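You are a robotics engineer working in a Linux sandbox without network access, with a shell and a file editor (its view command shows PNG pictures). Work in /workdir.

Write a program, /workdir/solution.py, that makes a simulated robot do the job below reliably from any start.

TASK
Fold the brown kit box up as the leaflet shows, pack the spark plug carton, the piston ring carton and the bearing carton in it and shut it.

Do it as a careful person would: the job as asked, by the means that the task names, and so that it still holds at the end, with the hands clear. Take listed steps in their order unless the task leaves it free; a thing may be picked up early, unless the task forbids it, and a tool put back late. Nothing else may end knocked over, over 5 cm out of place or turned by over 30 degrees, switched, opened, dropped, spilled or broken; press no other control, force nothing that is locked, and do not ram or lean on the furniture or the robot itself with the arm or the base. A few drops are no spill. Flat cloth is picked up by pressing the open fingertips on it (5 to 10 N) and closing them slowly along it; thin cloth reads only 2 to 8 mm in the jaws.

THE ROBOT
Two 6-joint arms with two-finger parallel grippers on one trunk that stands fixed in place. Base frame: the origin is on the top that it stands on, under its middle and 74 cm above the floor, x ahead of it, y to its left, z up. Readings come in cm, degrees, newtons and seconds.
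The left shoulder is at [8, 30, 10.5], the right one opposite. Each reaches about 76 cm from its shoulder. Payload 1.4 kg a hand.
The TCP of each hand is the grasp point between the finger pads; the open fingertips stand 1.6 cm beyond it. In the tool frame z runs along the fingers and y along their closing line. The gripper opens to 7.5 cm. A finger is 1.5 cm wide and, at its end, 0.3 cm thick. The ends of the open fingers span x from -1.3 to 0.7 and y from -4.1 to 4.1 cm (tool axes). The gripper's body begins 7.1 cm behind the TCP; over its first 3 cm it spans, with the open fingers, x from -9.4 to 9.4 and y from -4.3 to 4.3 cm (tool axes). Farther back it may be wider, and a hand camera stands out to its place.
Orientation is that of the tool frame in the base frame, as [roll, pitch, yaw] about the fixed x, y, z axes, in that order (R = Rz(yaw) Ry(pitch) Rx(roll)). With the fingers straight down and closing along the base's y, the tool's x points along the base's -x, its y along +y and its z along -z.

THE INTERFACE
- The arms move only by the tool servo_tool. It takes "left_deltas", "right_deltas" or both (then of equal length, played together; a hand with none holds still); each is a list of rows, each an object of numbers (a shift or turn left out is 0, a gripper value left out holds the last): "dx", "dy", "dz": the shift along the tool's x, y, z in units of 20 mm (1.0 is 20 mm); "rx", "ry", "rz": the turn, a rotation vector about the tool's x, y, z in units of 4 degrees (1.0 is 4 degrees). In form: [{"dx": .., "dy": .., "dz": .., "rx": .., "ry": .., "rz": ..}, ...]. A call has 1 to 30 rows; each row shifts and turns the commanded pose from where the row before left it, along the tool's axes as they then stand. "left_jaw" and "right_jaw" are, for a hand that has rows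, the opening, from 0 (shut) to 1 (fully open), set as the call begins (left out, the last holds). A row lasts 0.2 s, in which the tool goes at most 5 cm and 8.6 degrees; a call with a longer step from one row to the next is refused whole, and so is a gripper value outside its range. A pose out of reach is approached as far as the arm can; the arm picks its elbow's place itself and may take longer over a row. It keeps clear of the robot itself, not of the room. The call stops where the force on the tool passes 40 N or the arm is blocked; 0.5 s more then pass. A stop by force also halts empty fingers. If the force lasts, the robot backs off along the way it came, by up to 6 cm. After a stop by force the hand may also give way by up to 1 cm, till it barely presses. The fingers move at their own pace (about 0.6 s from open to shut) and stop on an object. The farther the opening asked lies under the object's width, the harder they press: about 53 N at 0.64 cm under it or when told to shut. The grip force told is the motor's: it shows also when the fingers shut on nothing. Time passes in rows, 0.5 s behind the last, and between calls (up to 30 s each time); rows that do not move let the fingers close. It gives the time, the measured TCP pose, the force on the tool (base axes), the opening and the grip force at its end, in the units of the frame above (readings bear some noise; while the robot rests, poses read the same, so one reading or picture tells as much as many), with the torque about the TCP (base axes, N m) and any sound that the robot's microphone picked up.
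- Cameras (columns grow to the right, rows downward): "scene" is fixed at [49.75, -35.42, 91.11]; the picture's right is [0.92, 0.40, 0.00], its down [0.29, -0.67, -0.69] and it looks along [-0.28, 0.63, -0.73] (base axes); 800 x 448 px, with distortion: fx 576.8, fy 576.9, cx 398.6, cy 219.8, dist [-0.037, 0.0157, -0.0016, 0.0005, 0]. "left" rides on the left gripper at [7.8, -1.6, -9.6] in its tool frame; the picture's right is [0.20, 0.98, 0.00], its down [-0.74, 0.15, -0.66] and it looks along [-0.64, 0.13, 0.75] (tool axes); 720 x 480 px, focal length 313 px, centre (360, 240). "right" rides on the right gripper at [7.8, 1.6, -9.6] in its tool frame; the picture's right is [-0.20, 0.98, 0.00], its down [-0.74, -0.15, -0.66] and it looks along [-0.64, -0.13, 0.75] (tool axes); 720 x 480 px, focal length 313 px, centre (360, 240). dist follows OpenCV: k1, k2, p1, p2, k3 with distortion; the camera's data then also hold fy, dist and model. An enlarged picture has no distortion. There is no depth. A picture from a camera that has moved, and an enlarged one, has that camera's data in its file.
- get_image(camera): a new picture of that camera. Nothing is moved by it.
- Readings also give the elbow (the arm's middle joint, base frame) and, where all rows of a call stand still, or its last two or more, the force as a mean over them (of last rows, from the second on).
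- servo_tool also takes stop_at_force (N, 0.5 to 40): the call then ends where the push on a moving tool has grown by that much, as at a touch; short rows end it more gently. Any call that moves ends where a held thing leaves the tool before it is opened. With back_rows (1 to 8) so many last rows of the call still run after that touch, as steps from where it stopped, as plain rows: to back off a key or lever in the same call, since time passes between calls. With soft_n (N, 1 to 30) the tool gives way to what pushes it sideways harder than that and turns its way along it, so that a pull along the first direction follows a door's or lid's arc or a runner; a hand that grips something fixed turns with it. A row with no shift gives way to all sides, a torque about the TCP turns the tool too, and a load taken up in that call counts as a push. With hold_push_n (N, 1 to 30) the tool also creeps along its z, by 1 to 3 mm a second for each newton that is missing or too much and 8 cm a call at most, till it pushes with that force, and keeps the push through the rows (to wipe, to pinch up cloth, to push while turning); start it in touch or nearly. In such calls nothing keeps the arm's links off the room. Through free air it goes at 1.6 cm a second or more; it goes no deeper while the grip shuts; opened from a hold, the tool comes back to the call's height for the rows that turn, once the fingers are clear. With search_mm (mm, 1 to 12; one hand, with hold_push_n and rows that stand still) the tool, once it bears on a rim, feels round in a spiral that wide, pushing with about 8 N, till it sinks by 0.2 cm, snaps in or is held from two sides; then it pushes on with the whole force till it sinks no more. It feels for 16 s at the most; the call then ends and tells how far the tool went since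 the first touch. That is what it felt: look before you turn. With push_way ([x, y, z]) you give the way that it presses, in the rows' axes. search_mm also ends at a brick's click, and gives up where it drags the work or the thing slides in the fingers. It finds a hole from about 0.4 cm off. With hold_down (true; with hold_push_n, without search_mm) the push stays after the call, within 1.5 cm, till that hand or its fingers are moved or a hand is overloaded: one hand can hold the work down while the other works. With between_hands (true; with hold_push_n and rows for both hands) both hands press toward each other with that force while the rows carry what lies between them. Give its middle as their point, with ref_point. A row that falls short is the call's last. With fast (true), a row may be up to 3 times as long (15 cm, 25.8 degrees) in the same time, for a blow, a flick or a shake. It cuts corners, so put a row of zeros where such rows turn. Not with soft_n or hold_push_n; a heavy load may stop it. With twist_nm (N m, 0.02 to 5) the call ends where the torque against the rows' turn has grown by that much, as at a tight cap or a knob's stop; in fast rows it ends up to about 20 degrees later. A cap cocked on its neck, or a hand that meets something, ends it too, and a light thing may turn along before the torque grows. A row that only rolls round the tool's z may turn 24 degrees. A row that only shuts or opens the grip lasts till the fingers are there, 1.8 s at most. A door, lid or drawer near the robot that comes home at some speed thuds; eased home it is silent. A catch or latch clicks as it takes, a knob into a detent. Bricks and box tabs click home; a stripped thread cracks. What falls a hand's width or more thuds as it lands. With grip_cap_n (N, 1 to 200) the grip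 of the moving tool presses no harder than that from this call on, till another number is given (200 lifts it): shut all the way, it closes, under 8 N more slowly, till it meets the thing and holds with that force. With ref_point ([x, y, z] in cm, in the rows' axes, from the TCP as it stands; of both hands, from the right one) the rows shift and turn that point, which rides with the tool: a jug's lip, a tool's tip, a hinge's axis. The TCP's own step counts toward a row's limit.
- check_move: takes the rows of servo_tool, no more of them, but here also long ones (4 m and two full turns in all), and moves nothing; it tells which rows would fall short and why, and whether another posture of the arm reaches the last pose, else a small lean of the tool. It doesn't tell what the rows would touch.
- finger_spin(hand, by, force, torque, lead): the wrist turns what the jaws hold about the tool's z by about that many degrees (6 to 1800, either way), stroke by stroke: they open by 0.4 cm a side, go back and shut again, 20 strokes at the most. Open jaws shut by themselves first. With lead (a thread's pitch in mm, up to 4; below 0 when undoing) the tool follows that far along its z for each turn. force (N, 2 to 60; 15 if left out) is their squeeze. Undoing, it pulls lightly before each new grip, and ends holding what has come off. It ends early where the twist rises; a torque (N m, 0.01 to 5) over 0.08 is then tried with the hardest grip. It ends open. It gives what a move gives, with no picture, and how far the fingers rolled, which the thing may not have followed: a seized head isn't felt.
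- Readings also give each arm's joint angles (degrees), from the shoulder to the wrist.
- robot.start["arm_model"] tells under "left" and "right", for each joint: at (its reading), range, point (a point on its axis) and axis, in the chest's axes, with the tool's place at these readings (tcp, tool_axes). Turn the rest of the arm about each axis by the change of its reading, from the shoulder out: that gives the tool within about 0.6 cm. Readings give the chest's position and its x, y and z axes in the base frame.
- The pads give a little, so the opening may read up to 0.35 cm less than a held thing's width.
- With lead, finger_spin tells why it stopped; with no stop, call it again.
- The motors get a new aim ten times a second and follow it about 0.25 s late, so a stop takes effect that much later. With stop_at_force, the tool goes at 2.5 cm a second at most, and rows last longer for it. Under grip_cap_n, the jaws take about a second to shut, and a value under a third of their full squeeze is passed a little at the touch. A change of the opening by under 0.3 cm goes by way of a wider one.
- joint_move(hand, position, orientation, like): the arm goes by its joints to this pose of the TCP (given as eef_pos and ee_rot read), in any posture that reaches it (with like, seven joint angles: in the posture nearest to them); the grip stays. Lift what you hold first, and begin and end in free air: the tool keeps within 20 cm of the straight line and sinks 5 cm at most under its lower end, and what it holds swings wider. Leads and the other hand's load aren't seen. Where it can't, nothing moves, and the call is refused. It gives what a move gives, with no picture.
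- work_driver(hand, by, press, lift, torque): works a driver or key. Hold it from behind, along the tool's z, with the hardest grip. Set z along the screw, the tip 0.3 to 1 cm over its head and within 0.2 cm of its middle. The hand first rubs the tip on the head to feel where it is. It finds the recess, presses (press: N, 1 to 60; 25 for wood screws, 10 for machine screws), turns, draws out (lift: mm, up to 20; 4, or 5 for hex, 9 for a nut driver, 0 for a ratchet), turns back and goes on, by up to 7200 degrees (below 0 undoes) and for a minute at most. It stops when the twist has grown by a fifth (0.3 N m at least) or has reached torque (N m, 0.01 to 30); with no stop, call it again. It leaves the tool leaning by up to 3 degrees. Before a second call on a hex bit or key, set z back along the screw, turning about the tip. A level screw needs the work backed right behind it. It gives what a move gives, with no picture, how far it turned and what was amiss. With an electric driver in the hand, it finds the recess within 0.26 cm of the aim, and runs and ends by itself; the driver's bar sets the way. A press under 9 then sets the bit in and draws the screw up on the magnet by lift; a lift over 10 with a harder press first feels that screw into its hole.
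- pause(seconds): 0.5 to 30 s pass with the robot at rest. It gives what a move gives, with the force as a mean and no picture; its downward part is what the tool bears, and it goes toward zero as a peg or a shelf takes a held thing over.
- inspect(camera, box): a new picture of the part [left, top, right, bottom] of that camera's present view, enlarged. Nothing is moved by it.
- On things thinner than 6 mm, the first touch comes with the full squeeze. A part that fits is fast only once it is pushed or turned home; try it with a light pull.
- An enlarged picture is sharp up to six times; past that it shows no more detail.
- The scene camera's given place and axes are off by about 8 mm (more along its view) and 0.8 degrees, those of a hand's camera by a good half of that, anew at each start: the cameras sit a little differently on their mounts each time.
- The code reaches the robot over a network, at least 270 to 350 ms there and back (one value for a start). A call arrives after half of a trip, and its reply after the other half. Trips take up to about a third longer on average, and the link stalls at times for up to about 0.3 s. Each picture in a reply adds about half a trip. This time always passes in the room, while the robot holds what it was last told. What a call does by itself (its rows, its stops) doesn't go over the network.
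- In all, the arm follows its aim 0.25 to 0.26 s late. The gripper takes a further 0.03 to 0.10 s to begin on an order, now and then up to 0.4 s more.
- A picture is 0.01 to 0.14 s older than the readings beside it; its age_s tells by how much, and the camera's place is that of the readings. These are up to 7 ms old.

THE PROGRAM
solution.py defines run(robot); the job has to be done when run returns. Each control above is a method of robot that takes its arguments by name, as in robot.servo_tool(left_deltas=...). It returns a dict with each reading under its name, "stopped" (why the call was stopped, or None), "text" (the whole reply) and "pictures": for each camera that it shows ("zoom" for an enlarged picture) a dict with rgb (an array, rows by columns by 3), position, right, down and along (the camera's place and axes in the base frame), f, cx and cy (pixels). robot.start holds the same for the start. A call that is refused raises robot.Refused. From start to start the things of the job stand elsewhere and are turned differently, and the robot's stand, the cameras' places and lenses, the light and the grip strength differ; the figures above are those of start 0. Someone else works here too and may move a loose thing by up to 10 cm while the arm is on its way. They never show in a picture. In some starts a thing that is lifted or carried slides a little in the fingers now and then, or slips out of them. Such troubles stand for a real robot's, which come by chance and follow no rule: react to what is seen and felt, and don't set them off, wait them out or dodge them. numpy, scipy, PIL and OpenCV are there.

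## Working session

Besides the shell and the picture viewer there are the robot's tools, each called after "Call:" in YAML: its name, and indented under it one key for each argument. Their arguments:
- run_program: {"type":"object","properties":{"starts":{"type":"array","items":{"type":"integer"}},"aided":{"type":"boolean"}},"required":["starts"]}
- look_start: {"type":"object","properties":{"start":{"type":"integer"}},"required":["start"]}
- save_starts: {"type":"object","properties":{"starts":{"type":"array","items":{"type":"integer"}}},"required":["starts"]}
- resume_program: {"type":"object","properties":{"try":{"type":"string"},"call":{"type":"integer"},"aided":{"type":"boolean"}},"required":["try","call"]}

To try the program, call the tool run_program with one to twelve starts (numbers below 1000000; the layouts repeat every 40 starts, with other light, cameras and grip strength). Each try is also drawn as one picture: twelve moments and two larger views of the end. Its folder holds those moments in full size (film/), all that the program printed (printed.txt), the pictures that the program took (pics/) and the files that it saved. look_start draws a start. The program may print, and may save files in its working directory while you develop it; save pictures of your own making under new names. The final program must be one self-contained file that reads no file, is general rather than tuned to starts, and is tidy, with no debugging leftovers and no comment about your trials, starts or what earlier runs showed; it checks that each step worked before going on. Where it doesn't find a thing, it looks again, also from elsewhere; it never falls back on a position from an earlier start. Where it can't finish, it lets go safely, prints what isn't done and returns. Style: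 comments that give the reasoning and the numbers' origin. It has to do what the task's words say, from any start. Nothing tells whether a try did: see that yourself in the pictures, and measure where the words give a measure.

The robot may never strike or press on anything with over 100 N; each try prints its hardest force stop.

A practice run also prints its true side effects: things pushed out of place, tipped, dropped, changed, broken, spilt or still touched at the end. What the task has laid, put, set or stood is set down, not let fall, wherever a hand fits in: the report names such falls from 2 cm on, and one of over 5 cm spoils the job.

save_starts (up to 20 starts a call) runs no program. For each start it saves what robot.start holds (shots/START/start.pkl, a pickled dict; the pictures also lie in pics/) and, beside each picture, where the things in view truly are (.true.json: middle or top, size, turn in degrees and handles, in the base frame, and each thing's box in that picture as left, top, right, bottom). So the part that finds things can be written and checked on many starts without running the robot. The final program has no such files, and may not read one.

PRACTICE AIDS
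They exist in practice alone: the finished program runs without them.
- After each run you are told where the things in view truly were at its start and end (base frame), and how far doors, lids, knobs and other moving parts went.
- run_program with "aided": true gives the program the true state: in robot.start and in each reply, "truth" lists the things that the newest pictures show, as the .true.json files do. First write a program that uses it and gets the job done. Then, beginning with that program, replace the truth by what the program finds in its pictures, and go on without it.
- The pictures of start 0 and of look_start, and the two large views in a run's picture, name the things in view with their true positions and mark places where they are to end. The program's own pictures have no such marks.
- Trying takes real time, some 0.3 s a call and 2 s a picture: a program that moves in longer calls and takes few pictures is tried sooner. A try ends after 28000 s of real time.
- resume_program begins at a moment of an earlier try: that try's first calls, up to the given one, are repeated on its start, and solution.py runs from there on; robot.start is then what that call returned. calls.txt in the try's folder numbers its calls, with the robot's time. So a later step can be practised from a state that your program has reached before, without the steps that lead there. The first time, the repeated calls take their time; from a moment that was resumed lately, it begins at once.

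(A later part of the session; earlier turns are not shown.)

```bash
cd /workdir && cp -r src old/src16 && cat ed.py && cat tt.py && cat rs.py && cat x/fault.py
```

```text
def sub(f,a,b):
    f=f if '/' in f or '.' in f else __import__('glob').glob(f'/workdir/src/{f}_*.py')[0]
    t=open(f).read();assert t.count(a)==1,(f,a,t.count(a));open(f,'w').write(t.replace(a,b))
def put(f,a,b,new):
    f=f if '/' in f or '.' in f else __import__('glob').glob(f'/workdir/src/{f}_*.py')[0]
    t=open(f).read();assert t.count(a)==1,(f,a,t.count(a));i=t.index(a);j=t.index(b,i) if b else len(t);open(f,'w').write(t[:i]+new+t[j:])
import pickle,sys,multiprocessing as mp
from tv import *
cv2.setNumThreads(1)
S=pickle.load(open('x/tset.pkl','rb'))
def mk(s):
    if 'camera' not in s: return view(s['file'],grey('runs/061_start129',s['file'][:-4].split('_')[-1]))
    v=View.__new__(View); v.lens=Lens.__new__(Lens); vars(v.lens).update(s['lens']); v.camera=s['camera']; v.grey=s['grey']; v.colours={}
    v.free=np.unpackbits(s['free']).reshape(480,720); v.rgb=cv2.GaussianBlur(cv2.imread(s['file'])[...,::-1].astype('f4'),(0,0),.8); return v
S+=[dict(tag='129:'+n,file=glob.glob(f'runs/061_start129/pics/{n}_*.png')[0],true=vec(26.4,19,93),spot=2) for n in '831 834 836 855 857'.split()]
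def parts(v):
    b=(v.rgb+3)/v.grey; red,green,blue=np.moveaxis(b/b.sum(2,keepdims=True),2,0)
    glare = ramp(v.rgb[..., 0], max(np.percentile(v.rgb[..., 0], 97), 235) - 8, 6)
    signs = [np.maximum(ramp(red - blue, 0.06, 0.03), np.minimum(glare, 0.4)),ramp(np.minimum(red, 2 * green - red) - blue, 0.085, 0.04),ramp(np.minimum(blue - red, 2 * (blue - green)), 0.05, 0.03),ramp(green - np.maximum(red, blue), 0.035, 0.02)]
    return np.float32(v.free*(np.max(signs,0)<0)),np.log(v.rgb.sum(2)+10),cv2.blur(green,(7,7)),signs[0]
def black(v,P,g=100,mid=.45,wid=.2,l=.3,lim=40,close=0,cart=0,top=0):
    plain,lum,green,brown=P; near=cv2.resize(np.uint8(v.lens.rays()@v.camera[:3,:3].T@(v.camera[2,3],0,lim-v.camera[0,3])<0),(720,480)); m=np.uint8(plain*near)
    tone=l*lum+g*green; bench=cv2.mean(tone,m*(tone>cv2.mean(tone,m)[0]-.1))[0]
    sign=np.where(plain,ramp(bench-tone,mid,wid),-.3*brown); sign=np.minimum(sign,near+top)
    if close: sign=cv2.morphologyEx(sign,cv2.MORPH_CLOSE,np.ones((9,9)))
    return np.float32(sign*v.free)
V=[eval('dict(%s)'%a) for a in sys.argv[1:]]
def one(s):
    v=mk(s);P=parts(v);o=[]
    for k in V:
        v.colours['black']=black(v,P,**k)
        f,_=next(locate([v],TRAY.at(s['true']+(2,-2,4)),14,np.arange(-90,91,10),.4)); f,sc=next(locate([v],f,1.5,np.arange(-12,13,1.5),.15)); d=f.place-s['true']
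        # false alarm: the best score well away from the tray
        fa=max([0]+[b for a,b in itertools.islice(locate([v],TRAY.at(s['true']),19,np.arange(-90,90,15),.6),12) if np.hypot(*(a.place-s['true'])[:2])>14])
        drop=sc-max(next(locate([v],f.at(place_of(f.frame@planar(*w,0))),0,vec(0),.15))[1] for w in ((2,0),(-2,0),(0,2),(0,-2))); o.append((sc,np.hypot(*d[:2]),abs(wrap(d[2],180)),fa,drop))
    return o
if __name__=='__main__':
    with mp.Pool(2) as p: R=np.array(p.map(one,S))
    sp=np.array([s['spot'] for s in S])
    for k,r in zip(V,R.transpose(1,0,2)):
        ok=r[:,0]>.42; bad=(r[:,1]>1.7)|(r[:,2]>6); m=(sp==1)|np.array([s.get('vis',0)>.9 for s in S])
        print(k,'score pct',np.percentile(r[m,0],(2,10,25,50)).round(2),'accepted %d/%d spot %d/%d'%(ok[m].sum(),m.sum(),ok[sp==1].sum(),(sp==1).sum()),'bad',bad[m].sum(),'acc.bad',[(S[i]['tag'],*r[i,[0,1,4]].round(2).tolist()) for i in np.flatnonzero(ok&bad&m)],'err',np.percentile(r[ok&m,1],(50,90)).round(2),np.percentile(r[ok&m,2],(50,90)).round(1),'false',np.sort(r[:,3])[-3:].round(2),'drop',np.percentile(r[ok&(sp==1),4],(5,10,25,50)).round(3),'129',r[sp==2,0].round(2))
# rs.py RUN START CALL 'extra P' [exp.py]: dev build for resume
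import sys,pickle,base64,subprocess
r,n,c=map(int,sys.argv[1:4]); L=pickle.load(open(f'runs/{r:03d}_start{n}/log.pkl','rb'))
k=max(i for i in L['kept'] if i<=c); print('kept at',k,'step',L['kept'][k]['step'])
subprocess.run(['./mk',f"call={c},kept='{base64.b64encode(pickle.dumps(L['kept'][k])).decode()}',"+(sys.argv[4] if sys.argv[4:] else ''),*sys.argv[5:]])
def exp(s, a, j):
    rng = np.random.default_rng(int(abs(s.start['left_eef_pos'][2] * 1000)))
    travel, transfer, make_room, st = a.travel, j.transfer, j.make_room, dict(done=set(), drop=None, n=0)
    at = set(rng.choice(np.arange(1, 30), 2, replace=False))
    def new_transfer(name):
        if name not in st['done']:
            st['done'].add(name); st['drop'] = rng.choice((0.05, 0.35, 0.5, 0.65, 1.0))
        r = transfer(name); print(s.n, 'transfer', name[:6], r); return r
    def new_travel(hand, goal, jaw=None):
        if st['drop'] is not None and a.shut[hand] and a.opening(hand) > 1.2:
            way = a.route(hand, goal)[0]; x = st['drop'] * (len(way) - 1); k = min(int(x), len(way) - 2)
            a.move(hand, way[:k + 1] + [between(way[k], way[k + 1], x - k)], step=4.5, turn=8)
            a.move(hand, jaw=OPEN, still=2); a.move(hand, jaw=0, still=3); print(s.n, 'FAULT drop at', st['drop'], fm(a.pose(hand)[:3, 3])); st['drop'] = None
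        travel(hand, goal, jaw)
    def new_room(task):
        w = make_room(task); st['n'] += 1
        if st['n'] in at:
            for k in range(30):
                d = rng.uniform(3, 10); t = rng.uniform(0, 360); b = j.box.at(j.box.place + (d * cos(t), d * sin(t), rng.uniform(-10, 10)))
                if script_room(task.script(j.box.at(ORIGIN), *w)[:1], [b.frame])[0] > 1: break
            print(s.n, 'FAULT box off by', fm(b.place - j.box.place)); j.box = b
        return w
    a.travel, j.transfer, j.make_room = new_travel, new_transfer, new_room
```

```bash
cd /workdir && cat src/a_arm.py src/b_box.py
```

```text
"""Folds the brown kit box up, packs the three cartons and shuts the lid.

The hands' cameras match a hinged model of the box to its edges, which gives its place and the angle of every
crease. Each fold is a short script in the box's frame. It is played where the arms have room for it, if need be
after sliding the box there, and is then checked by sight and repeated as needed. The joints are soft, so a force
is had by aiming beyond the point of touch.

Lengths are in cm, angles in degrees, forces in N. A pose is a 4 x 4 matrix.
"""
import itertools
import re
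from collections import Counter, namedtuple
from contextlib import suppress
from functools import cached_property, partial

import cv2
import numpy as np
from scipy import ndimage
from scipy.spatial.transform import Rotation

# ---------------------------------------------------------------- geometry

X, Y, Z = np.eye(3)


def vec(*values):
    return np.array(values, float)


def choices(*lists):
    return list(itertools.product(*lists))


def first(values):
    return values[0]


def rot(axis, angle):
    return cv2.Rodrigues(np.radians(angle) * np.asarray(axis, float))[0]


def pose(axes=np.eye(3), place=(0, 0, 0)):
    T = np.eye(4)
    T[:3, :3], T[:3, 3] = axes, place
    return T


def planar(x, y, yaw):
    return pose(rot(Z, yaw), (x, y, 0))


def place_of(T):
    return vec(T[0, 3], T[1, 3], atan2(T[1, 0], T[0, 0]))


def misplaced(error):
    """The pose for a shift and a rotation vector."""
    return pose(rot(error[3:], 1), error[:3])


def apply(T, points):
    return np.asarray(points, float) @ T[:3, :3].T + T[:3, 3]


def wrap(angle, period=360):
    return (angle + period / 2) % period - period / 2


def turn_vector(A, B):
    """The turn from pose A to pose B, about A's axes."""
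    return Rotation.from_matrix(A[:3, :3].T @ B[:3, :3]).as_rotvec(degrees=True)


def between(A, B, share):
    return pose(A[:3, :3] @ rot(turn_vector(A, B), share), A[:3, 3] + share * (B[:3, 3] - A[:3, 3]))


def sin(angle):
    return np.sin(np.radians(angle))


def cos(angle):
    return np.cos(np.radians(angle))


def atan2(y, x):
    return np.degrees(np.arctan2(y, x))


# ---------------------------------------------------------------- the arms

HANDS = ("left", "right")
SIDE = {"left": 1, "right": -1}
OTHER = {"left": "right", "right": "left"}
TIP = 1.6  # from the TCP to the fingertips
OPEN = 7.5
# The work keeps to this side of x = 44: farther out the bench ends, or the leaflet leans back.
FAR_LIMIT = 44

# Link lengths and joint ranges as robot.start["arm_model"] gives them. Both arms
# are written with the left arm's signs; the third of the seven readings never moves.
UPPER_ARM, FOREARM, FOREARM_KINK, WRIST, HAND_Z, HAND_X = 26.4, 25.23, 13.76, 7.4, 16.6, 4.4
JOINT_MIN = vec(-148, -88, 2, -88, 2, -118)
JOINT_MAX = vec(173, 118, 175, 88, 178, 118)
# N m per radian: the ratio of the torque readings to the joints' distance from their aim.
STIFFNESS = vec(80, 80, 80, 10, 10, 10)
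# How far friction keeps each joint behind its aim in free air.
FRICTION_LAG = vec(0.2, 0.6, 0.4, 0.4, 0.4, 0.25)


def arm_root(hand):
    return vec(6, 30 * SIDE[hand], 10.5)


def joints(T, hand):
    """Joint angles for a TCP pose, or for many. Out of reach, the elbow comes out straight."""
    T = np.asarray(T)
    wrist = T[..., :3, :] @ vec(-HAND_X, 0, -HAND_Z, 1) - arm_root(hand)
    heading = atan2(wrist[..., 1], wrist[..., 0])
    # The parts of the tool's three axes that point away from the root, across that and up.
    ahead, aside, up = np.moveaxis(T[..., :3, :3], (-2, -1), (0, 1))
    out, across = cos(heading) * ahead + sin(heading) * aside, cos(heading) * aside - sin(heading) * ahead
    pitch = atan2(out[2], -up[2])
    swing = atan2(across[2], np.hypot(out[2], up[2]))
    unrolled = -cos(pitch) * out - sin(pitch) * up
    roll = atan2(unrolled[1], unrolled[0])
    far, high = np.hypot(wrist[..., 0], wrist[..., 1]) - 2 - WRIST * sin(pitch), wrist[..., 2] + WRIST * cos(pitch)
    bend = (far ** 2 + high ** 2 - UPPER_ARM ** 2 - FOREARM ** 2) / (2 * UPPER_ARM * FOREARM)
    bend = np.degrees(np.arccos(np.clip(bend, -1, 1)))
    shoulder = atan2(far, high) - atan2(FOREARM * sin(bend), UPPER_ARM + FOREARM * cos(bend))
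    elbow, side = bend + FOREARM_KINK, SIDE[hand]
    return np.stack([-side * heading, shoulder, elbow, 180 - pitch - shoulder - elbow, 90 + side * swing, side * roll], -1)


def link_frames(q, hand):
    """Frames (n, 7, 3, 4) of the root and the six links; mirror images for the right arm."""
    q = np.atleast_2d(q)[:, :, None]
    out, across = cos(q[:, 0]) * X - sin(q[:, 0]) * Y, sin(q[:, 0]) * X + cos(q[:, 0]) * Y

    def tilted(angle):
        return sin(angle) * out + cos(angle) * Z

    upper, fore, last = np.cumsum(q[:, 1:4], 1).transpose(1, 0, 2)
    root = arm_root("left") + 0 * out
    shoulder = root + 2 * out
    elbow = shoulder + UPPER_ARM * tilted(upper)
    knuckle = elbow + FOREARM * tilted(fore - FOREARM_KINK)
    wrist = knuckle + WRIST * tilted(last)
    z = sin(q[:, 4]) * tilted(last) - cos(q[:, 4]) * across
    unrolled = tilted(last + 90)
    x = cos(q[:, 5]) * unrolled - sin(q[:, 5]) * np.cross(z, unrolled)
    links = [(X + 0 * out, Z + 0 * out, root), (out, Z + 0 * out, root),
             (tilted(upper + 90), tilted(upper), shoulder), (tilted(fore + 90), tilted(fore), elbow),
             (unrolled, tilted(last), knuckle), (unrolled, z, wrist), (x, z, wrist + HAND_Z * z + HAND_X * x)]
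    frames = np.stack([np.stack([a, np.cross(c, a), c, p], 2) for a, c, p in links], 1)
    frames[:, :, 1] *= SIDE[hand]
    return frames


def tool_pose(q, hand):
    frame = link_frames(q, hand)[0, 6]
    return pose(frame[:, :3] * (1, SIDE[hand], 1), frame[:, 3])


def sag(q):
    """How far the arm's weight bends the joints beyond their readings; fitted to pictures of the flat blank."""
    lever = sin(q[1:4].sum())
    return vec(0, 0.5 * sin(q[1]), 0.3 * lever, 0.8 * lever, 0.4 * cos(q[4]), 0)


def true_pose(q, errors, hand):
    """The TCP for read joint angles, given the errors of the six joints' zeros and of the root's place."""
    return misplaced(errors[6:12]) @ tool_pose(q + errors[:6] + sag(q), hand)


def reading_for(T, errors, hand):
    """The joint readings that put the TCP truly at T."""
    q = joints(np.linalg.inv(misplaced(errors[6:12])) @ T, hand) - errors[:6]
    return q - sag(q)


def give(q, hand, force, point):
    """How far the aim must lie beyond the postures q for the soft joints to push with force at a point of the tool."""
    point = np.c_[np.atleast_2d(point) * (1, SIDE[hand], 1), np.ones(len(q))]
    places = [np.einsum("nij,nj->ni", link_frames(q + nudge, hand)[:, 6], point) for nudge in (0, *0.01 * np.eye(6))]
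    torques = np.stack([((place - places[0]) / 100 / np.radians(0.01) * force).sum(1) for place in places[1:]], 1)
    return np.degrees(torques / STIFFNESS)


# Balls (link, x, y, z, radius) that wrap both arms' feet, the pole between them, one arm, its hand and camera
# and, last, its open fingers. Their sizes are fitted to where check_move says that the arm meets the robot.
BALLS = np.array(
    [(0, 0, y + aside, -7.3, 4.7 if aside else 6) for y, aside in choices((0, -60), (0, 7.3, -7.3))]
    + [(0, -6, -30, z - 10.5, 5 if z < 9 else 2.5) for z in range(4, 50, 4)] + [(0, 0, -60, 0, 7), (1, 1, 0, -0.3, 6)]
    + [(2, 0, 0, z, 4) for z in (0, 5, 10, 15, 20)] + [(2, 0, y, 26.4, 4) for y in (-1.5, 1.5)]
    + [(3, -3, 0, 2, 4)] + [(3, -6, 0, z, 3.2) for z in (6, 10, 14, 18)]
    + [(3, -6, y, 24.5, 3.2) for y in (-1.3, 1.3)]
    + [(4, 0, 0, 2, 3.2), (4, -4, 0, 3.5, 3), (4, -7, 0, 7.4, 3.2), (4, -4, 0, 7.4, 3.2)]
    + [(5, 0, 0, 0, 3.3), (5, 0, 0, 3, 3.2), (6, -4.4, 0, -11, 3.4)]
    + [(6, x, y, -8.6, 2.3) for x in (-7.5, -4, -0.5) for y in (-2.3, 2.3)]
    + [(6, 8.5, -2, -11, 2.1), (6, 4, -1, -12, 1.5)]
    + [(6, -2.5, y, -5.5, 2.2) for y in (-4, 4)] + [(6, 0, 0, 0, 1)]
    + [(6, x, y * side, z, radius) for side in (-1, 1)
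       for x, y, z, radius in ((-0.7, 3.8, -0.2, 1.1), (-0.6, 4.6, -4.4, 1.5), (-7.2, 4.1, -6.5, 2.4))], float)
BALL_LINK, BALL_RADIUS = BALLS[:, 0].astype(int), BALLS[:, 4]
SPREAD = np.arange(len(BALLS)) >= len(BALLS) - 6
BULKY = (BALL_LINK > 2) & ((BALL_LINK < 6) | (BALLS[:, 3] < -7))  # from the forearm to the fingers' roots
ARM_BALLS, BODY_BALLS = BALL_LINK > 1, BALL_LINK < 3
# The distance at which two balls touch, for the pairs that count: an arm's hand against its own root and upper
# arm, all of it against the rest of the robot. Where the hands work together, their scripts keep the fingers apart.
TOUCH = np.add.outer(BALL_RADIUS, BALL_RADIUS)
OWN_TOUCH = np.where((BALL_LINK[:, None] > 4) | (BALLS[:, 2] < -20), TOUCH, -99)[ARM_BALLS][:, BODY_BALLS]
ARMS_TOUCH = np.where((np.minimum.outer(BALL_LINK, BALL_LINK) > 3) & (SPREAD | SPREAD[:, None]),
                      -99, TOUCH)[ARM_BALLS][:, ARM_BALLS]


def ball_centres(q, hand):
    return (link_frames(q, hand)[:, BALL_LINK] @ np.insert(BALLS[:, 1:4, None], 3, 1, 1))[..., 0]


def least_gap(these, those, touch):
    """For each posture the least distance between two sets of points, less that at which each pair touches."""
    squares = (these ** 2).sum(2)[:, :, None] + (those ** 2).sum(2)[:, None] - 2 * these @ those.transpose(0, 2, 1)
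    return (np.sqrt(abs(squares)) - touch).min((1, 2), initial=99)


def own_room(q, hand, only_aimed=False):
    """For each posture the least room, in cm, to the joints' stops (4 degrees count 1), to full stretch,
    to the robot itself and, if the arm really gets there, to what stands round the work."""
    q = np.atleast_2d(q)
    bend = q[:, 2] - FOREARM_KINK
    slack = UPPER_ARM + FOREARM - np.hypot(UPPER_ARM + FOREARM * cos(bend), FOREARM * sin(bend))
    room = np.minimum(np.minimum(q - JOINT_MIN, JOINT_MAX - q).min(1) / 4, slack)
    fit = room > 0
    centres = ball_centres(q[fit], hand)
    own = least_gap(centres[:, ARM_BALLS], centres[:, BODY_BALLS], OWN_TOUCH)
    beyond = FAR_LIMIT + 3.5 + 0.6 * centres[..., 2] - centres[..., 0] - BALL_RADIUS
    above = 5 * (centres[..., 2] - BALL_RADIUS + 1)[:, BULKY]  # heights are known much better than the rest
    room[fit] = np.minimum(room[fit], own if only_aimed else np.c_[own, beyond, above].min(1))
    return room


def arms_gap(q):
    """The gap between the two arms, less 1 cm for their corners; q gives each one posture, or one for every moment."""
    return least_gap(*(ball_centres(q[hand], hand)[:, ARM_BALLS] for hand in HANDS), ARMS_TOUCH) - 1


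def wrist_gap(q, hand, points):
    """For each posture the gap between the wrist, with the gripper's body and the camera, and its own set of points."""
    wrist = BULKY & (BALL_LINK > 3)
    return least_gap(points, ball_centres(q, hand)[:, wrist], BALL_RADIUS[wrist])


def finger_room(T, opening, points):
    """How far the nearest point lies outside the fingers: wedges, straight toward the camera and slanted away from it."""
    x, y, z = apply(np.linalg.inv(T), points).T
    back, outside = TIP - z, abs(y) - opening / 2
    return np.max([-back, x - 0.7, -0.7 * (x + 0.6 + 0.9 * back), -outside, outside - 0.3 - 0.25 * back], 0).min()


# ---------------------------------------------------------------- the things

# Measured on rectified pictures of the flat blank. Its frame stands under the middle of
# the floor, with y from the front wall to the lid. The creases lie in the card's mid-plane.
CARD = 0.3
HALF_WIDTH, HALF_DEPTH, WALL = 9.15, 6.9, 5.31


def both_halves(half):
    return half + [(-x, y) for x, y in reversed(half)]


def blank_panels():
    """name: (parent, middle of the crease, heading from the crease into the panel, outline)."""
    panels = {
        "floor": (None, (0, 0), 0, both_halves([(9.15, -6.9), (9.15, 6.9)])),
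        "front wall": ("floor", (0, -6.9), -90, both_halves([(9.25, -12.21), (9.25, -6.9)])),
        "wall top": ("front wall", (0, -12.21), -90, both_halves([(8.85, -12.88), (8.85, -12.21)])),
        "inner wall": ("wall top", (0, -12.88), -90, both_halves([(8.55, -17.95), (8.82, -12.88)])),
        "back wall": ("floor", (0, 6.9), 90, both_halves([(9.15, 6.9), (9.15, 12.22)])),
        "lid": ("back wall", (0, 12.22), 90, both_halves([(8.68, 12.22), (8.68, 25.02)])),
        "lid flap": ("lid", (0, 25.02), 90, both_halves([(8.2, 25.02), (7.05, 29.5)])),
    }
    wall = vec((9.15, -6.57), (14.46, -6.57), (14.46, 6.57), (9.15, 6.57))
    ear = vec((9.4, 6.57), (14.3, 6.57), (14.3, 10.55), (13.25, 12.55), (9.4, 12.55))
    wing = vec((8.7, 12.9), (10.3, 13.7), (11.7, 15.2), (13.2, 17.8), (13.2, 22.55), (8.7, 24.3))
    for side, s in (("left", -1), ("right", 1)):
        panels[f"{side} side"] = ("floor", (9.15 * s, 0), 90 - 90 * s, (wall * (s, 1))[::s])
        panels[f"{side} lid wing"] = ("lid", (8.68 * s, 20.2), 90 - 90 * s, (wing * (s, 1))[::s])
        for end, e in (("front", -1), ("back", 1)):
            panels[f"{side} {end} ear"] = (f"{side} side", (11.85 * s, 6.57 * e), 90 * e, (ear * (s, e))[::s * e])
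    return panels


PANELS = blank_panels()
FOLDS = list(PANELS)[1:]
FRONT, BACK = ("front wall", "wall top", "inner wall"), ("back wall", "lid", "lid flap")
SIDES, WINGS = ("left side", "right side"), ("left lid wing", "right lid wing")
# A crease's frame: x into the unfolded panel, y along the crease, z to the inside of the box.
CREASES = {name: pose(rot(Z, heading), (*middle, CARD / 2)) for name, (_, middle, heading, _) in PANELS.items()}
WIDTHS = {name: max((outline - vec(*middle)) @ vec(cos(heading), sin(heading)))
          for name, (_, middle, heading, outline) in PANELS.items()}


def swung_by(names):
    """For each panel, whether it moves when one of these creases is folded."""
    swung = {None: False}
    for name, (parent, *_) in PANELS.items():
        swung[name] = name in names or swung[parent]
    return np.array([swung[name] for name in PANELS])


def within(outline, points, margin=0):
    """Whether points lie in a convex outline that runs anticlockwise."""
    along = np.roll(outline, -1, 0) - outline
    outward = along[:, ::-1] * (1, -1) / np.linalg.norm(along, axis=1)[:, None]
    return (points @ outward.T < (outline * outward).sum(1) + margin).all(-1)


def edge_samples():
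    """Points every 5 mm round each panel: the panel's number, the point, the way out and the crease there, or 0."""
    samples = []
    for number, (*_, outline) in enumerate(PANELS.values()):
        for start, end in zip(outline, np.roll(outline, -1, 0)):
            length = np.linalg.norm(end - start)
            outward = (end - start)[::-1] * (1, -1) / length
            for point in np.linspace(start, end, int(2 * length) + 1)[1:-1]:
                on_tab = point[1] < -17.9 and 3.1 < abs(point[0]) < 7
                crease = [max(number, other) for other, panel in enumerate(PANELS.values())
                          if within(panel[3], point + 0.05 * outward)]
                if not on_tab:
                    samples.append((number, (*point, CARD / 2, 1), (*outward, 0, 0), sum(crease)))
    return map(np.array, zip(*samples))


EDGE_PANEL, EDGE_POINT, EDGE_OUTWARD, EDGE_CREASE = edge_samples()


class Box:
    """Where the box stands (x, y, heading) and how far each crease is folded."""
    colour, level, period = "brown", CARD, 360

    def __init__(self, place, angles=None):
        self.place = vec(*place)
        self.angles = {**dict.fromkeys(FOLDS, 0.0), **(angles or {})}
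        self.frame = planar(*place)

    @cached_property
    def panels(self):
        """For each panel the pose that takes the points of the flat blank to where they are now."""
        panels = {"floor": self.frame}
        for name in FOLDS:
            fold = CREASES[name] @ pose(rot(-Y, self.angles[name])) @ np.linalg.inv(CREASES[name])
            panels[name] = panels[PANELS[name][0]] @ fold
        return panels

    def crease(self, name):
        return self.panels[PANELS[name][0]] @ CREASES[name]

    def at(self, place):
        return Box(place, self.angles)

    def folded(self, angles):
        return Box(self.place, {**self.angles, **angles})

    def pieces(self, names=PANELS):
        return [apply(self.panels[name], np.insert(PANELS[name][3], 2, CARD / 2, 1)) for name in names]

    def standing(self, but=()):
        """Points along the edges that stand off the bench, but for those that move with the named creases.
        The wings are the lowest panels; the wrist just passes over one while it folds the other."""
        points = self.edge_points()[(EDGE_CREASE == 0) & ~swung_by((*but, *WINGS))[EDGE_PANEL]]
        return points[points[:, 2] > 1.5][::4]

    def edge_points(self, panel=EDGE_PANEL, points=EDGE_POINT):
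        return np.einsum("nij,nj->ni", vec(*self.panels.values())[panel, :3], points)


class Block:
    """The tray or a carton; foot is the height that it lies at."""
    period = 90  # the turn after which it looks much the same

    def __init__(self, colour, size, place=(26, 0, 0), foot=0.3):
        self.colour, self.size, self.place, self.foot = colour, vec(*size), vec(*place), foot
        self.frame, self.level = planar(*place), foot + size[2] / 2

    def at(self, place):
        return Block(self.colour, self.size, place, self.foot)

    def pieces(self, count=2):
        steps = np.linspace(-0.5, 0.5, count)
        return [apply(self.frame, choices(steps, steps, (0, 1)) * self.size + self.foot * Z)]

    def distance(self, points):
        return (abs(apply(np.linalg.inv(self.frame), points)) - self.size / 2)[..., :2].max(-1)


TRAY = Block("black", (13, 25, 1), foot=0)
CARTONS = {"spark plug carton": Block("yellow", (8.6, 2.2, 2.2)),
           "piston ring carton": Block("blue", (5.6, 5.6, 1.7)),
           "bearing carton": Block("green", (4.4, 3.4, 2))}
```

```bash
cd /workdir && cat src/c_rig.py src/dev.py
```

```text
# ---------------------------------------------------------------- moving


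class Trouble(Exception):
    """A move that did not go as planned; the step may be tried again."""


def wrist_terms(T, hand):
    """Bearing, distance and height of the fingertips from the arm's root; the wrist's pitch, swing and roll."""
    q, tip = joints(T, hand), apply(T, TIP * Z) - arm_root(hand) * (1, 1, 0)
    return vec(-SIDE[hand] * atan2(tip[1], tip[0]), np.hypot(*tip[:2]), tip[2], 180 - q[1:4].sum(), q[4], q[5])


def from_wrist_terms(terms, hand):
    """The pose for wrist_terms. High up the wrist cannot point down, so the fingers tip outward as needed."""
    bearing, distance, height, pitch, swing, roll = terms
    for pitch in pitch + np.arange(0, 90, 2):
        frames = link_frames(vec(0, 0, 90, 90 - pitch, swing, roll), "left")[0]
        aside = (frames[6] @ vec(0, 0, TIP, 1) - frames[5, :, 3])[1]
        heading = bearing + np.degrees(np.arcsin(np.clip(aside / distance, -1, 1)))
        axes = tool_pose(vec(heading, 0, 90, 90 - pitch, swing, roll), hand)[:3, :3]
        tip = arm_root(hand) * (1, 1, 0) + vec(distance * cos(bearing), -SIDE[hand] * distance * sin(bearing), height)
        T = pose(axes, tip - TIP * axes[:, 2])
        if joints(T, hand)[3] < JOINT_MAX[3] - 6:
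            break
    return T


def parked(hand):
    return from_wrist_terms(vec(-10, 28, 15, 10, 90, 0), hand)


def row_shares(A, B, opening, step, turn):
    """The shares of the way from A to B at which its rows end. The fingertips go down to the bench
    at 2 cm a second; at 5 the bump alone can pass the 40 N that stop a move."""
    shares = np.linspace(0, 1, 41)
    start, end = (apply(T, TIP * Z)[2] - abs(T[2, 1]) * opening / 2 for T in (A, B))
    landing = -np.diff(np.clip(start + shares * (end - start), -0.7, 1.4)) / 0.4
    plain = max(np.linalg.norm((B - A)[:3, 3]) / step, np.linalg.norm(turn_vector(A, B)) / turn, 0.1)
    rows = np.cumsum([0, *np.maximum(plain * np.diff(shares), landing)])
    return np.interp(np.linspace(0, rows[-1], int(rows[-1]) + 2)[1:], rows, shares)


def detours():
    """Bulges for a way in wrist terms, the smallest first."""
    bulges = np.random.default_rng(0).uniform((-45, -10, 0, -25, -30, -40), (20, 14, 10, 30, 30, 40), (60, 6))
    return bulges * np.linspace(0, 1, 60)[:, None] ** 0.5


class Arms:
    """Moves the hands through true poses. For each arm it keeps the errors of its readings, the joint readings that it
    aims at, the lead that makes up for friction, and the pose that the rows sent so far add up to."""

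    def __init__(self, robot):
        self.robot, self.reply = robot, robot.start
        self.errors = {hand: np.zeros(12) for hand in HANDS}
        self.aim = {hand: self.read_joints(hand) for hand in HANDS}
        self.sent = {hand: tool_pose(self.aim[hand], hand) for hand in HANDS}
        self.lead = {hand: np.zeros(6) for hand in HANDS}
        self.gains = {hand: [] for hand in HANDS}
        self.shut = dict.fromkeys(HANDS, False)
        self.heard = ""
        self.safe_height = 9

    def read_joints(self, hand):
        axes = Rotation.from_euler("xyz", self.reply[hand + "_ee_rot"], degrees=True).as_matrix()
        return joints(pose(axes, self.reply[hand + "_eef_pos"]), hand)

    def posture(self, hand):
        return joints(self.pose(hand), hand)

    def pose(self, hand):
        return true_pose(self.read_joints(hand), self.errors[hand], hand)

    def aimed(self, hand):
        return true_pose(self.aim[hand], self.errors[hand], hand)

    def opening(self, hand):
        return self.reply[hand + "_opening"]

    def height(self, hand):
        return apply(self.pose(hand), TIP * Z)[2]

    def move(self, hand, way=(), jaw=None, grip=None, step=3.0, turn=7.0, still=0):
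        """Leads a hand through a list of poses, by step cm and turn degrees a row at most.
        Jaw is the opening in cm, set as the move begins."""
        way, path = [self.aimed(hand), *(way or [self.aimed(hand)])], []
        for A, B in zip(way, way[1:]):
            path += [between(A, B, share) for share in row_shares(A, B, self.opening(hand), step, turn)]
        path += path[-1:] * still
        orders = {"grip_cap_n": grip} if grip else {}
        if jaw is not None:
            # Jaws that let go open wider than what they hold, also if that is thicker than expected.
            least = self.opening(hand) + 1 if jaw and self.shut[hand] else 0
            orders[hand + "_jaw"], self.shut[hand] = float(min(max(jaw, least) / OPEN, 1)), not jaw
        while path:
            self.reply = self.robot.servo_tool(**orders, **{hand + "_deltas": [self.row(hand, T) for T in path[:30]]})
            self.heard += self.reply["text"]
            stopped = self.reply["stopped"] or "out of reach" in self.reply["text"] and "a pose was out of reach"
            path = path[self.carry_on(stopped, OTHER[hand]) if stopped else 30:]

    def carry_on(self, stopped, resting):
        """Any stop lets both hands go slack where they are. Card that folds in the jaws can pass for a thing
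        that left them; then the resting hand takes up its load again and the move goes on. Gives the rows done."""
        aim = self.aimed(resting)
        for hand in HANDS:
            busy = abs(self.aim[hand] - self.read_joints(hand)).max() > 1.2 or hand != resting
            self.gains[hand] = [1 / count for count in range(1, 7)] if busy else []
            self.aim[hand], self.lead[hand] = self.read_joints(hand), np.zeros(6)
            self.sent[hand] = tool_pose(self.aim[hand], hand)
        if "left the tool" not in stopped:
            raise Trouble(stopped)
        self.move(resting, [aim])
        row = re.search(r"row (\d+)", stopped)
        return int(row[1]) - 1 if row else 30

    def row(self, hand, T):
        """The next row toward T. Each joint's aim leads by its friction lag, the way it last went."""
        q = reading_for(T, self.errors[hand], hand)
        change = np.clip(2 * (q - self.aim[hand]), -FRICTION_LAG, FRICTION_LAG)
        limit = np.maximum(FRICTION_LAG, abs(self.lead[hand]) - abs(q - self.aim[hand]) / 30)
        self.lead[hand] = np.clip(self.lead[hand] + change, -limit, limit)
        self.aim[hand], last = q, self.sent[hand]
        goal = tool_pose(np.clip(q + self.lead[hand], JOINT_MIN + 1, JOINT_MAX - 1), hand)
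        shift, turn = last[:3, :3].T @ (goal - last)[:3, 3], turn_vector(last, goal)
        # A row may go 5 cm and 8.6 degrees; what is over is made up in the next.
        shift, turn = shift / max(1, np.linalg.norm(shift) / 4.9), turn / max(1, np.linalg.norm(turn) / 8.5)
        self.sent[hand] = last @ pose(rot(turn, 1), shift)
        return dict(zip(("dx", "dy", "dz", "rx", "ry", "rz"), map(float, (*shift / 2, *turn / 4))))

    def settle(self, hand):
        """Friction varies, and leaves the fingers some 3 mm off. This leads each joint on by what it lacks."""
        for attempt in range(2):
            if np.linalg.norm((self.aimed(hand) - self.pose(hand))[:3, 3]) < 0.15:
                return
            miss, lead = self.aim[hand] - self.read_joints(hand), self.lead[hand]
            needed = np.sign(miss) * np.clip((lead + miss) * np.sign(miss), 0.7 * FRICTION_LAG, 1.5)
            self.lead[hand] = np.where(abs(miss) > 0.08, needed, lead)
            self.move(hand)

    def route(self, hand, goal):
        """A way to goal, or to over it, with the fingertips at a safe height, and its room to the robot and the other arm."""
        start, end = wrist_terms(self.aimed(hand), hand), wrist_terms(goal, hand)
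        other = self.posture(OTHER[hand])
        best = (-np.inf, None)
        for bulge in detours():
            count = 3 + int(max((abs(end - start) + 3 * abs(bulge)) * (2, 3, 1, 1, 1, 1))) // 18
            way = []
            for share in np.linspace(0, 1, count):
                terms = start + share * (end - start)
                terms[2] = max(terms[2], self.safe_height)
                way.append(from_wrist_terms(terms + sin(180 * share) * bulge, hand))
            q = np.array([joints(T, hand) for T in way])
            rooms = np.minimum(own_room(q, hand), arms_gap({hand: q, OTHER[hand]: other}))
            # No way can have more room than its ends.
            room = rooms.min() + max(0, 1.5 - min(rooms[[0, -1]]))
            if room > best[0] + 0.2:
                best = (room, way)
            if room > 1.4:
                break
        return best[1], best[0]

    def travel(self, hand, goal, jaw=None):
        way, room = self.route(hand, goal)
        if room < 0:
            raise Trouble(f"the {hand} hand has no free way")
        self.move(hand, way, jaw, step=4.5, turn=8)
        if self.gains[hand]:
            self.recover_command(hand, self.gains[hand].pop(0))

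    def recover_command(self, hand, gain):
        """Rows start from the robot's commanded pose. A stop sets that to where the hand is just then, which may be
        1.5 cm from where it is read afterwards. At rest in free air the reading shows it again, but for friction."""
        self.move(hand)
        lag = np.clip(self.lead[hand], -FRICTION_LAG, FRICTION_LAG)
        self.sent[hand] = between(self.sent[hand], tool_pose(self.read_joints(hand) + lag, hand), gain)

    def park(self, hand):
        if abs(joints(parked(hand), hand) - self.posture(hand)).max() > 5:
            self.travel(hand, parked(hand))

    def back_off(self):
        """Opens the jaws a little and draws each low hand out along its fingers, or else straight up."""
        for hand in HANDS:
            T, opening = self.pose(hand), max(3, self.opening(hand) + 1)
            for way in (Z - 4 * T[:3, 2], 5 * Z) if self.height(hand) < self.safe_height else ():
                goal = pose(place=way) @ T
                with suppress(Trouble):
                    self.move(hand, [goal], opening, step=0.8)
                    break


# ---- development only
import pickle, builtins, time, traceback, base64, types
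np.set_printoptions(precision=1, suppress=True, linewidth=200)
P = globals().get('P', {})
_out = []
def print(*a):
    if not _out: _out.append(open('out.txt', 'w'))
    builtins.print(*a, file=_out[0], flush=True)
short = lambda n: ''.join(w[0] for w in n.split()) if n != 'lid' else n
fm = lambda v, d=1: str(np.round(v, d).tolist()).replace(' ', '').replace('.0,', ',').replace('.0]', ']')
class Spy:
    def __init__(s, robot):
        s.r, s.start, s.Refused, s.truth, s.log, s.local, s.fresh, s.looks = robot, robot.start, robot.Refused, {}, [], type(robot).__name__ == 'Sim', {}, []
        s.note('start', robot.start, {})
    n = property(lambda s: len(s.log) - 1 + P.get('call', 0))
    def note(s, name, r, k):
        if 'left_eef_pos' in r: s.last = r
        s.now = {t['name'].replace('brown kit box ', ''): t for t in r.get('truth', [])}; s.truth.update(s.now); s.fresh.update(s.now if name == 'get_image' else {})
        s.log.append(dict(name=name, read={k: v for k, v in s.last.items() if k not in ('pictures', 'truth', 'text')}, truth=s.now, pics={c: {k: v for k, v in (p or {}).items() if k != 'rgb'} for c, p in r['pictures'].items()}))
        extra = [l for l in r['text'].split('\n') if l and not l.startswith(('clock', 'left_', 'right_', 'chest', 'left joints', 'right joints', 'stops so'))]
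        if extra and name == 'servo_tool': print('  !', s.n, [e[:160] for e in extra])
        return r
    def __getattr__(s, name): return lambda **k: s.note(name, getattr(s.r, name)(**k), k)
    G = np.eye(4)
    def place(s, n): t = s.truth[n]; return place_of(s.G @ planar(*t['centre'][:2], t['yaw']))
    def box(s): return Box(s.place('brown kit box'), {n: s.truth[n]['now'] for n in FOLDS if n in s.truth})
NAMES = dict(black='spares tray', yellow='spark plug carton', blue='piston ring carton', green='bearing carton')
class DevEyes(Eyes):
    def picture(e, hand):
        v = super().picture(hand); v.n = e.s.n; v.read = e.s.log[-1]['read']; v.truth = e.s.now; return v
    def match(e, view, guesses, names, spreads=(0, 12)):
        rec = dict(n=view.n, hand=view.hand, state=e.state.copy(), cov=e.covariance.copy(), guesses=[(g.place, g.angles) for g in guesses], names=list(names), spreads=spreads, read=view.read, grey=view.grey, truth=view.truth, G=e.s.G)
        f = super().match(view, guesses, names, spreads)
        if not e.__dict__.get('quiet'):
            e.s.looks.append(dict(rec, fit=f and (f.box.place, f.box.angles, f.state))); e.tags.append(view.hand[0] + ('%d/%d' % (100 * f.borne.sum() / f.seen.sum(), f.seen.sum()) + '?' * len(doubtful(f, names)) if f else '-'))
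        return f
    def search_box(e, box, views):
        e.quiet = 1; b = super().search_box(box, views); e.quiet = 0; print(e.s.n, 'search', fm(b.place)); return b
    def judge(e, b, tag, names):
        s = e.s; o = [s.n, tag, *e.tags, fm(b.place)]; e.tags = []; bad = False
        if 'brown kit box' in s.fresh:
            t = s.box(); d = b.place - t.place; d[2] = wrap(d[2]); o += ['d' + fm(d)]; bad = np.hypot(*d[:2]) > (1.2 if s.G[0, 3] else 2.5) or abs(d[2]) > 4
            for n in FOLDS:
                if n in s.fresh:
                    m = abs(b.angles[n] - t.angles[n])
                    if n in names or m > 5: o += ['%s=%.0f(%.0f)' % (short(n), b.angles[n], t.angles[n])]
                    bad |= m > (40 if n in ('wall top', 'inner wall') else 14)
            if bad:
                o += ['WRONG']
                if P.get('fix'): b = Box(t.place, {**b.angles, **{n: t.angles[n] for n in FOLDS if n in s.fresh}})
        else: o += ['%s=%.0f' % (short(n), b.angles[n]) for n in names]
        if tag == 'look' or names or bad: print(*o)
        return b
    def find_box(e, guesses, names=(), count=1):
        e.s.fresh = {}; e.tags = []
        try: b = super().find_box(guesses, names, count)
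        except Trouble as t:
            print('LOST', t, *e.tags)
            if not P.get('fix'): raise
            b = guesses[0]
        return e.judge(b, 'look', names)
    def glance(e, hand, *g, **k):
        e.s.fresh = {}; e.tags = []; b = super().glance(hand, *g, **k)
        if not b: print(e.s.n, 'GLANCE fails')
        return b and (e.judge(b, 'glance', BACK) if g[1:] else b)
class TrueEyes(DevEyes):
    def picture(e, hand):
        e.s.get_image(camera=hand); v = View.__new__(View); v.lens = e.lenses[hand]; v.camera = e.arms.pose(hand) @ v.lens.mount; v.free = v.lens.past_gripper(OPEN); return v
    def find_box(e, guesses, names=(), count=1):
        e.tags = []; used = {}
        for k in range(min(count, 2)): e.view_of(guesses[0].edge_points()[EDGE_CREASE == 0][::5], swung_by(names)[EDGE_PANEL[EDGE_CREASE == 0][::5]] + .15, [HANDS[k]] if count > 1 else HANDS, used)
        b = e.s.box(); print(e.s.n, 'look', fm(b.place), *['%s=%.0f' % (short(n), b.angles[n]) for n in names]); return b
    def glance(e, hand, *g, **k): return e.s.box()
    def find_all(e):
        e.survey(); return e.s.box(), TRAY.at(e.s.place('spares tray')), {n: c.at(e.s.place(n)) for n, c in CARTONS.items()}
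class DevJob(Job):
    def make_room(j, task):
        w = super().make_room(task); script = task.script; f = getattr(script, 'func', script)
        print(j.s.n, '>', f.__name__, short(getattr(script, 'keywords', {}).get('name', '')), *w, 'room %.1f' % script_room(script(j.box.at(ORIGIN), *w), [j.box.frame], j.box.at(ORIGIN).standing(task.outcome))[0]); return w
    def move_box(j, goal): print(j.s.n, 'move box to', fm(goal)); super().move_box(goal)
    def move_tray(j, goal): print(j.s.n, 'move tray to', fm(goal)); super().move_tray(goal)
    def look(j, *a, **k):
        if j.s.local and a and list(a[0].values()) == [24]: j.s.r.fold({n: 22 for n in a[0]}, j.s.r.d.eq_active[-1])
        if 'places' in k: print(j.s.n, 'to', fm(k['places'][-1], 0))
        super().look(*a, **k); j.keep()
    def keep(j):
        e = j.eyes; j.kept[j.s.n] = dict(state=e.state.copy(), cov=e.covariance.astype('f4'), greys=dict(e.greys), lenses={h: vars(l) for h, l in e.lenses.items()}, box=(j.box.place, j.box.angles), tray=j.tray.place, home=j.tray_home, front=j.tray_hand, cartons={n: c.place for n, c in j.cartons.items()}, G=j.s.G, step=j.step)
_spot, _run = spot, run
def run(robot):
    global spot, sag
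    s = Spy(robot); K = P.get('kept') and pickle.loads(base64.b64decode(P['kept']))
    if s.local: sag = lambda q: 0
    a = Arms(s); E = TrueEyes if s.local else DevEyes
    if s.local or K:
        s.start = dict(s.start, pictures={h: dict(rgb=np.zeros((480, 720, 3)), f=313, cx=360, cy=240, position=apply(a.sent[h], (7.8, -1.6 * SIDE[h], -9.6)), **{k: a.sent[h][:3, :3] @ v for k, v in dict(right=(.2 * SIDE[h], .98, 0), down=(-.74, .15 * SIDE[h], -.66), along=(-.64, .13 * SIDE[h], .75)).items()}) for h in HANDS})
    e = E(a); j = DevJob(a, e); e.s = j.s = s; e.tags = []; j.kept = {}
    def spot(view, block, spread, *least):
        n = NAMES[block.colour]; f = block.at(s.place(n)) if s.local else _spot(view, block, spread, *least); d = ''
        if f and n in s.now and not s.local: d = f.place - s.place(n); d[2] = wrap(d[2], 90 if block.colour == 'blue' else 180); d = 'd' + fm(d)
        print(s.n, 'spot', block.colour, fm(f.place) if f else 'NONE', d, *(['z', s.now[n]['centre'][2], s.now[n].get('tilt', '')] if n in s.now else [])); return f
    if K:
        e.believe(K['state'], K['cov'].astype(float) + 1e-6 * np.eye(59)); e.greys = K['greys']; e.first_pictures = {h: [0] * 7 for h in HANDS}
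        for h in HANDS: vars(e.lenses[h]).update(K['lenses'][h])
        j.box, j.tray, j.tray_home, j.tray_hand, s.G = Box(*K['box']), TRAY.at(K['tray']), K['home'], K['front'], K['G']; j.cartons = {n: CARTONS[n].at(p) for n, p in K['cartons'].items()}; j.keep_above([j.box])
        if K['step'] > 3: e.locked = {**dict(zip(FRONT, (89.5, 84, 95))), **dict.fromkeys((*SIDES, 'left front ear', 'right front ear'), 90.3)}
    elif P.get('first'):
        j.box, j.tray, j.cartons = e.find_all(); j.tray_hand = 'left' if j.tray.place[1] > j.box.place[1] else 'right'
    try:
        j.step = P.get('first', K['step'] if K else 0)
        if 'exp' in globals(): exp(s, a, j)
        for j.step, (name, step) in list(enumerate(j.steps()))[j.step:P.get('last', 99) + 1]:
            print('==', j.step, name, 'call', s.n, 'clock', round(s.last['clock']))
            try: step()
            except Trouble as t:
                if not P.get('go') or j.step == 0: raise
                print('TROUBLE', t); a.back_off()
            if j.step == 0 and 'brown kit box' in s.truth and not s.local: s.G = j.box.frame @ np.linalg.inv(s.box().frame); print('errors', fm(e.state[:18]), fm(e.state[18:36]))
            if s.local and s.r.__dict__.get('clicked'): s.r.d.eq_active[-3:] = True
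        print('DONE')
    except Exception as t:
        print('TROUBLE', t if isinstance(t, Trouble) else '|'.join(l.strip() for l in traceback.format_exc().split('\n') if '^^' not in l)[-330:]); a.back_off()
    finally:
        if not s.local: pickle.dump(dict(log=s.log, looks=s.looks, kept=j.kept, lenses={h: vars(l) for h, l in e.lenses.items()}, call=P.get('call', 0)), open('log.pkl', 'wb'))
    for h in HANDS:
        with suppress(Trouble): a.park(h)
    s.get_image(camera='scene')
    print('END clock', round(s.last['clock']), *['%s=%.0f' % (short(k), t['now']) for k, t in s.truth.items() if 'now' in t])
```

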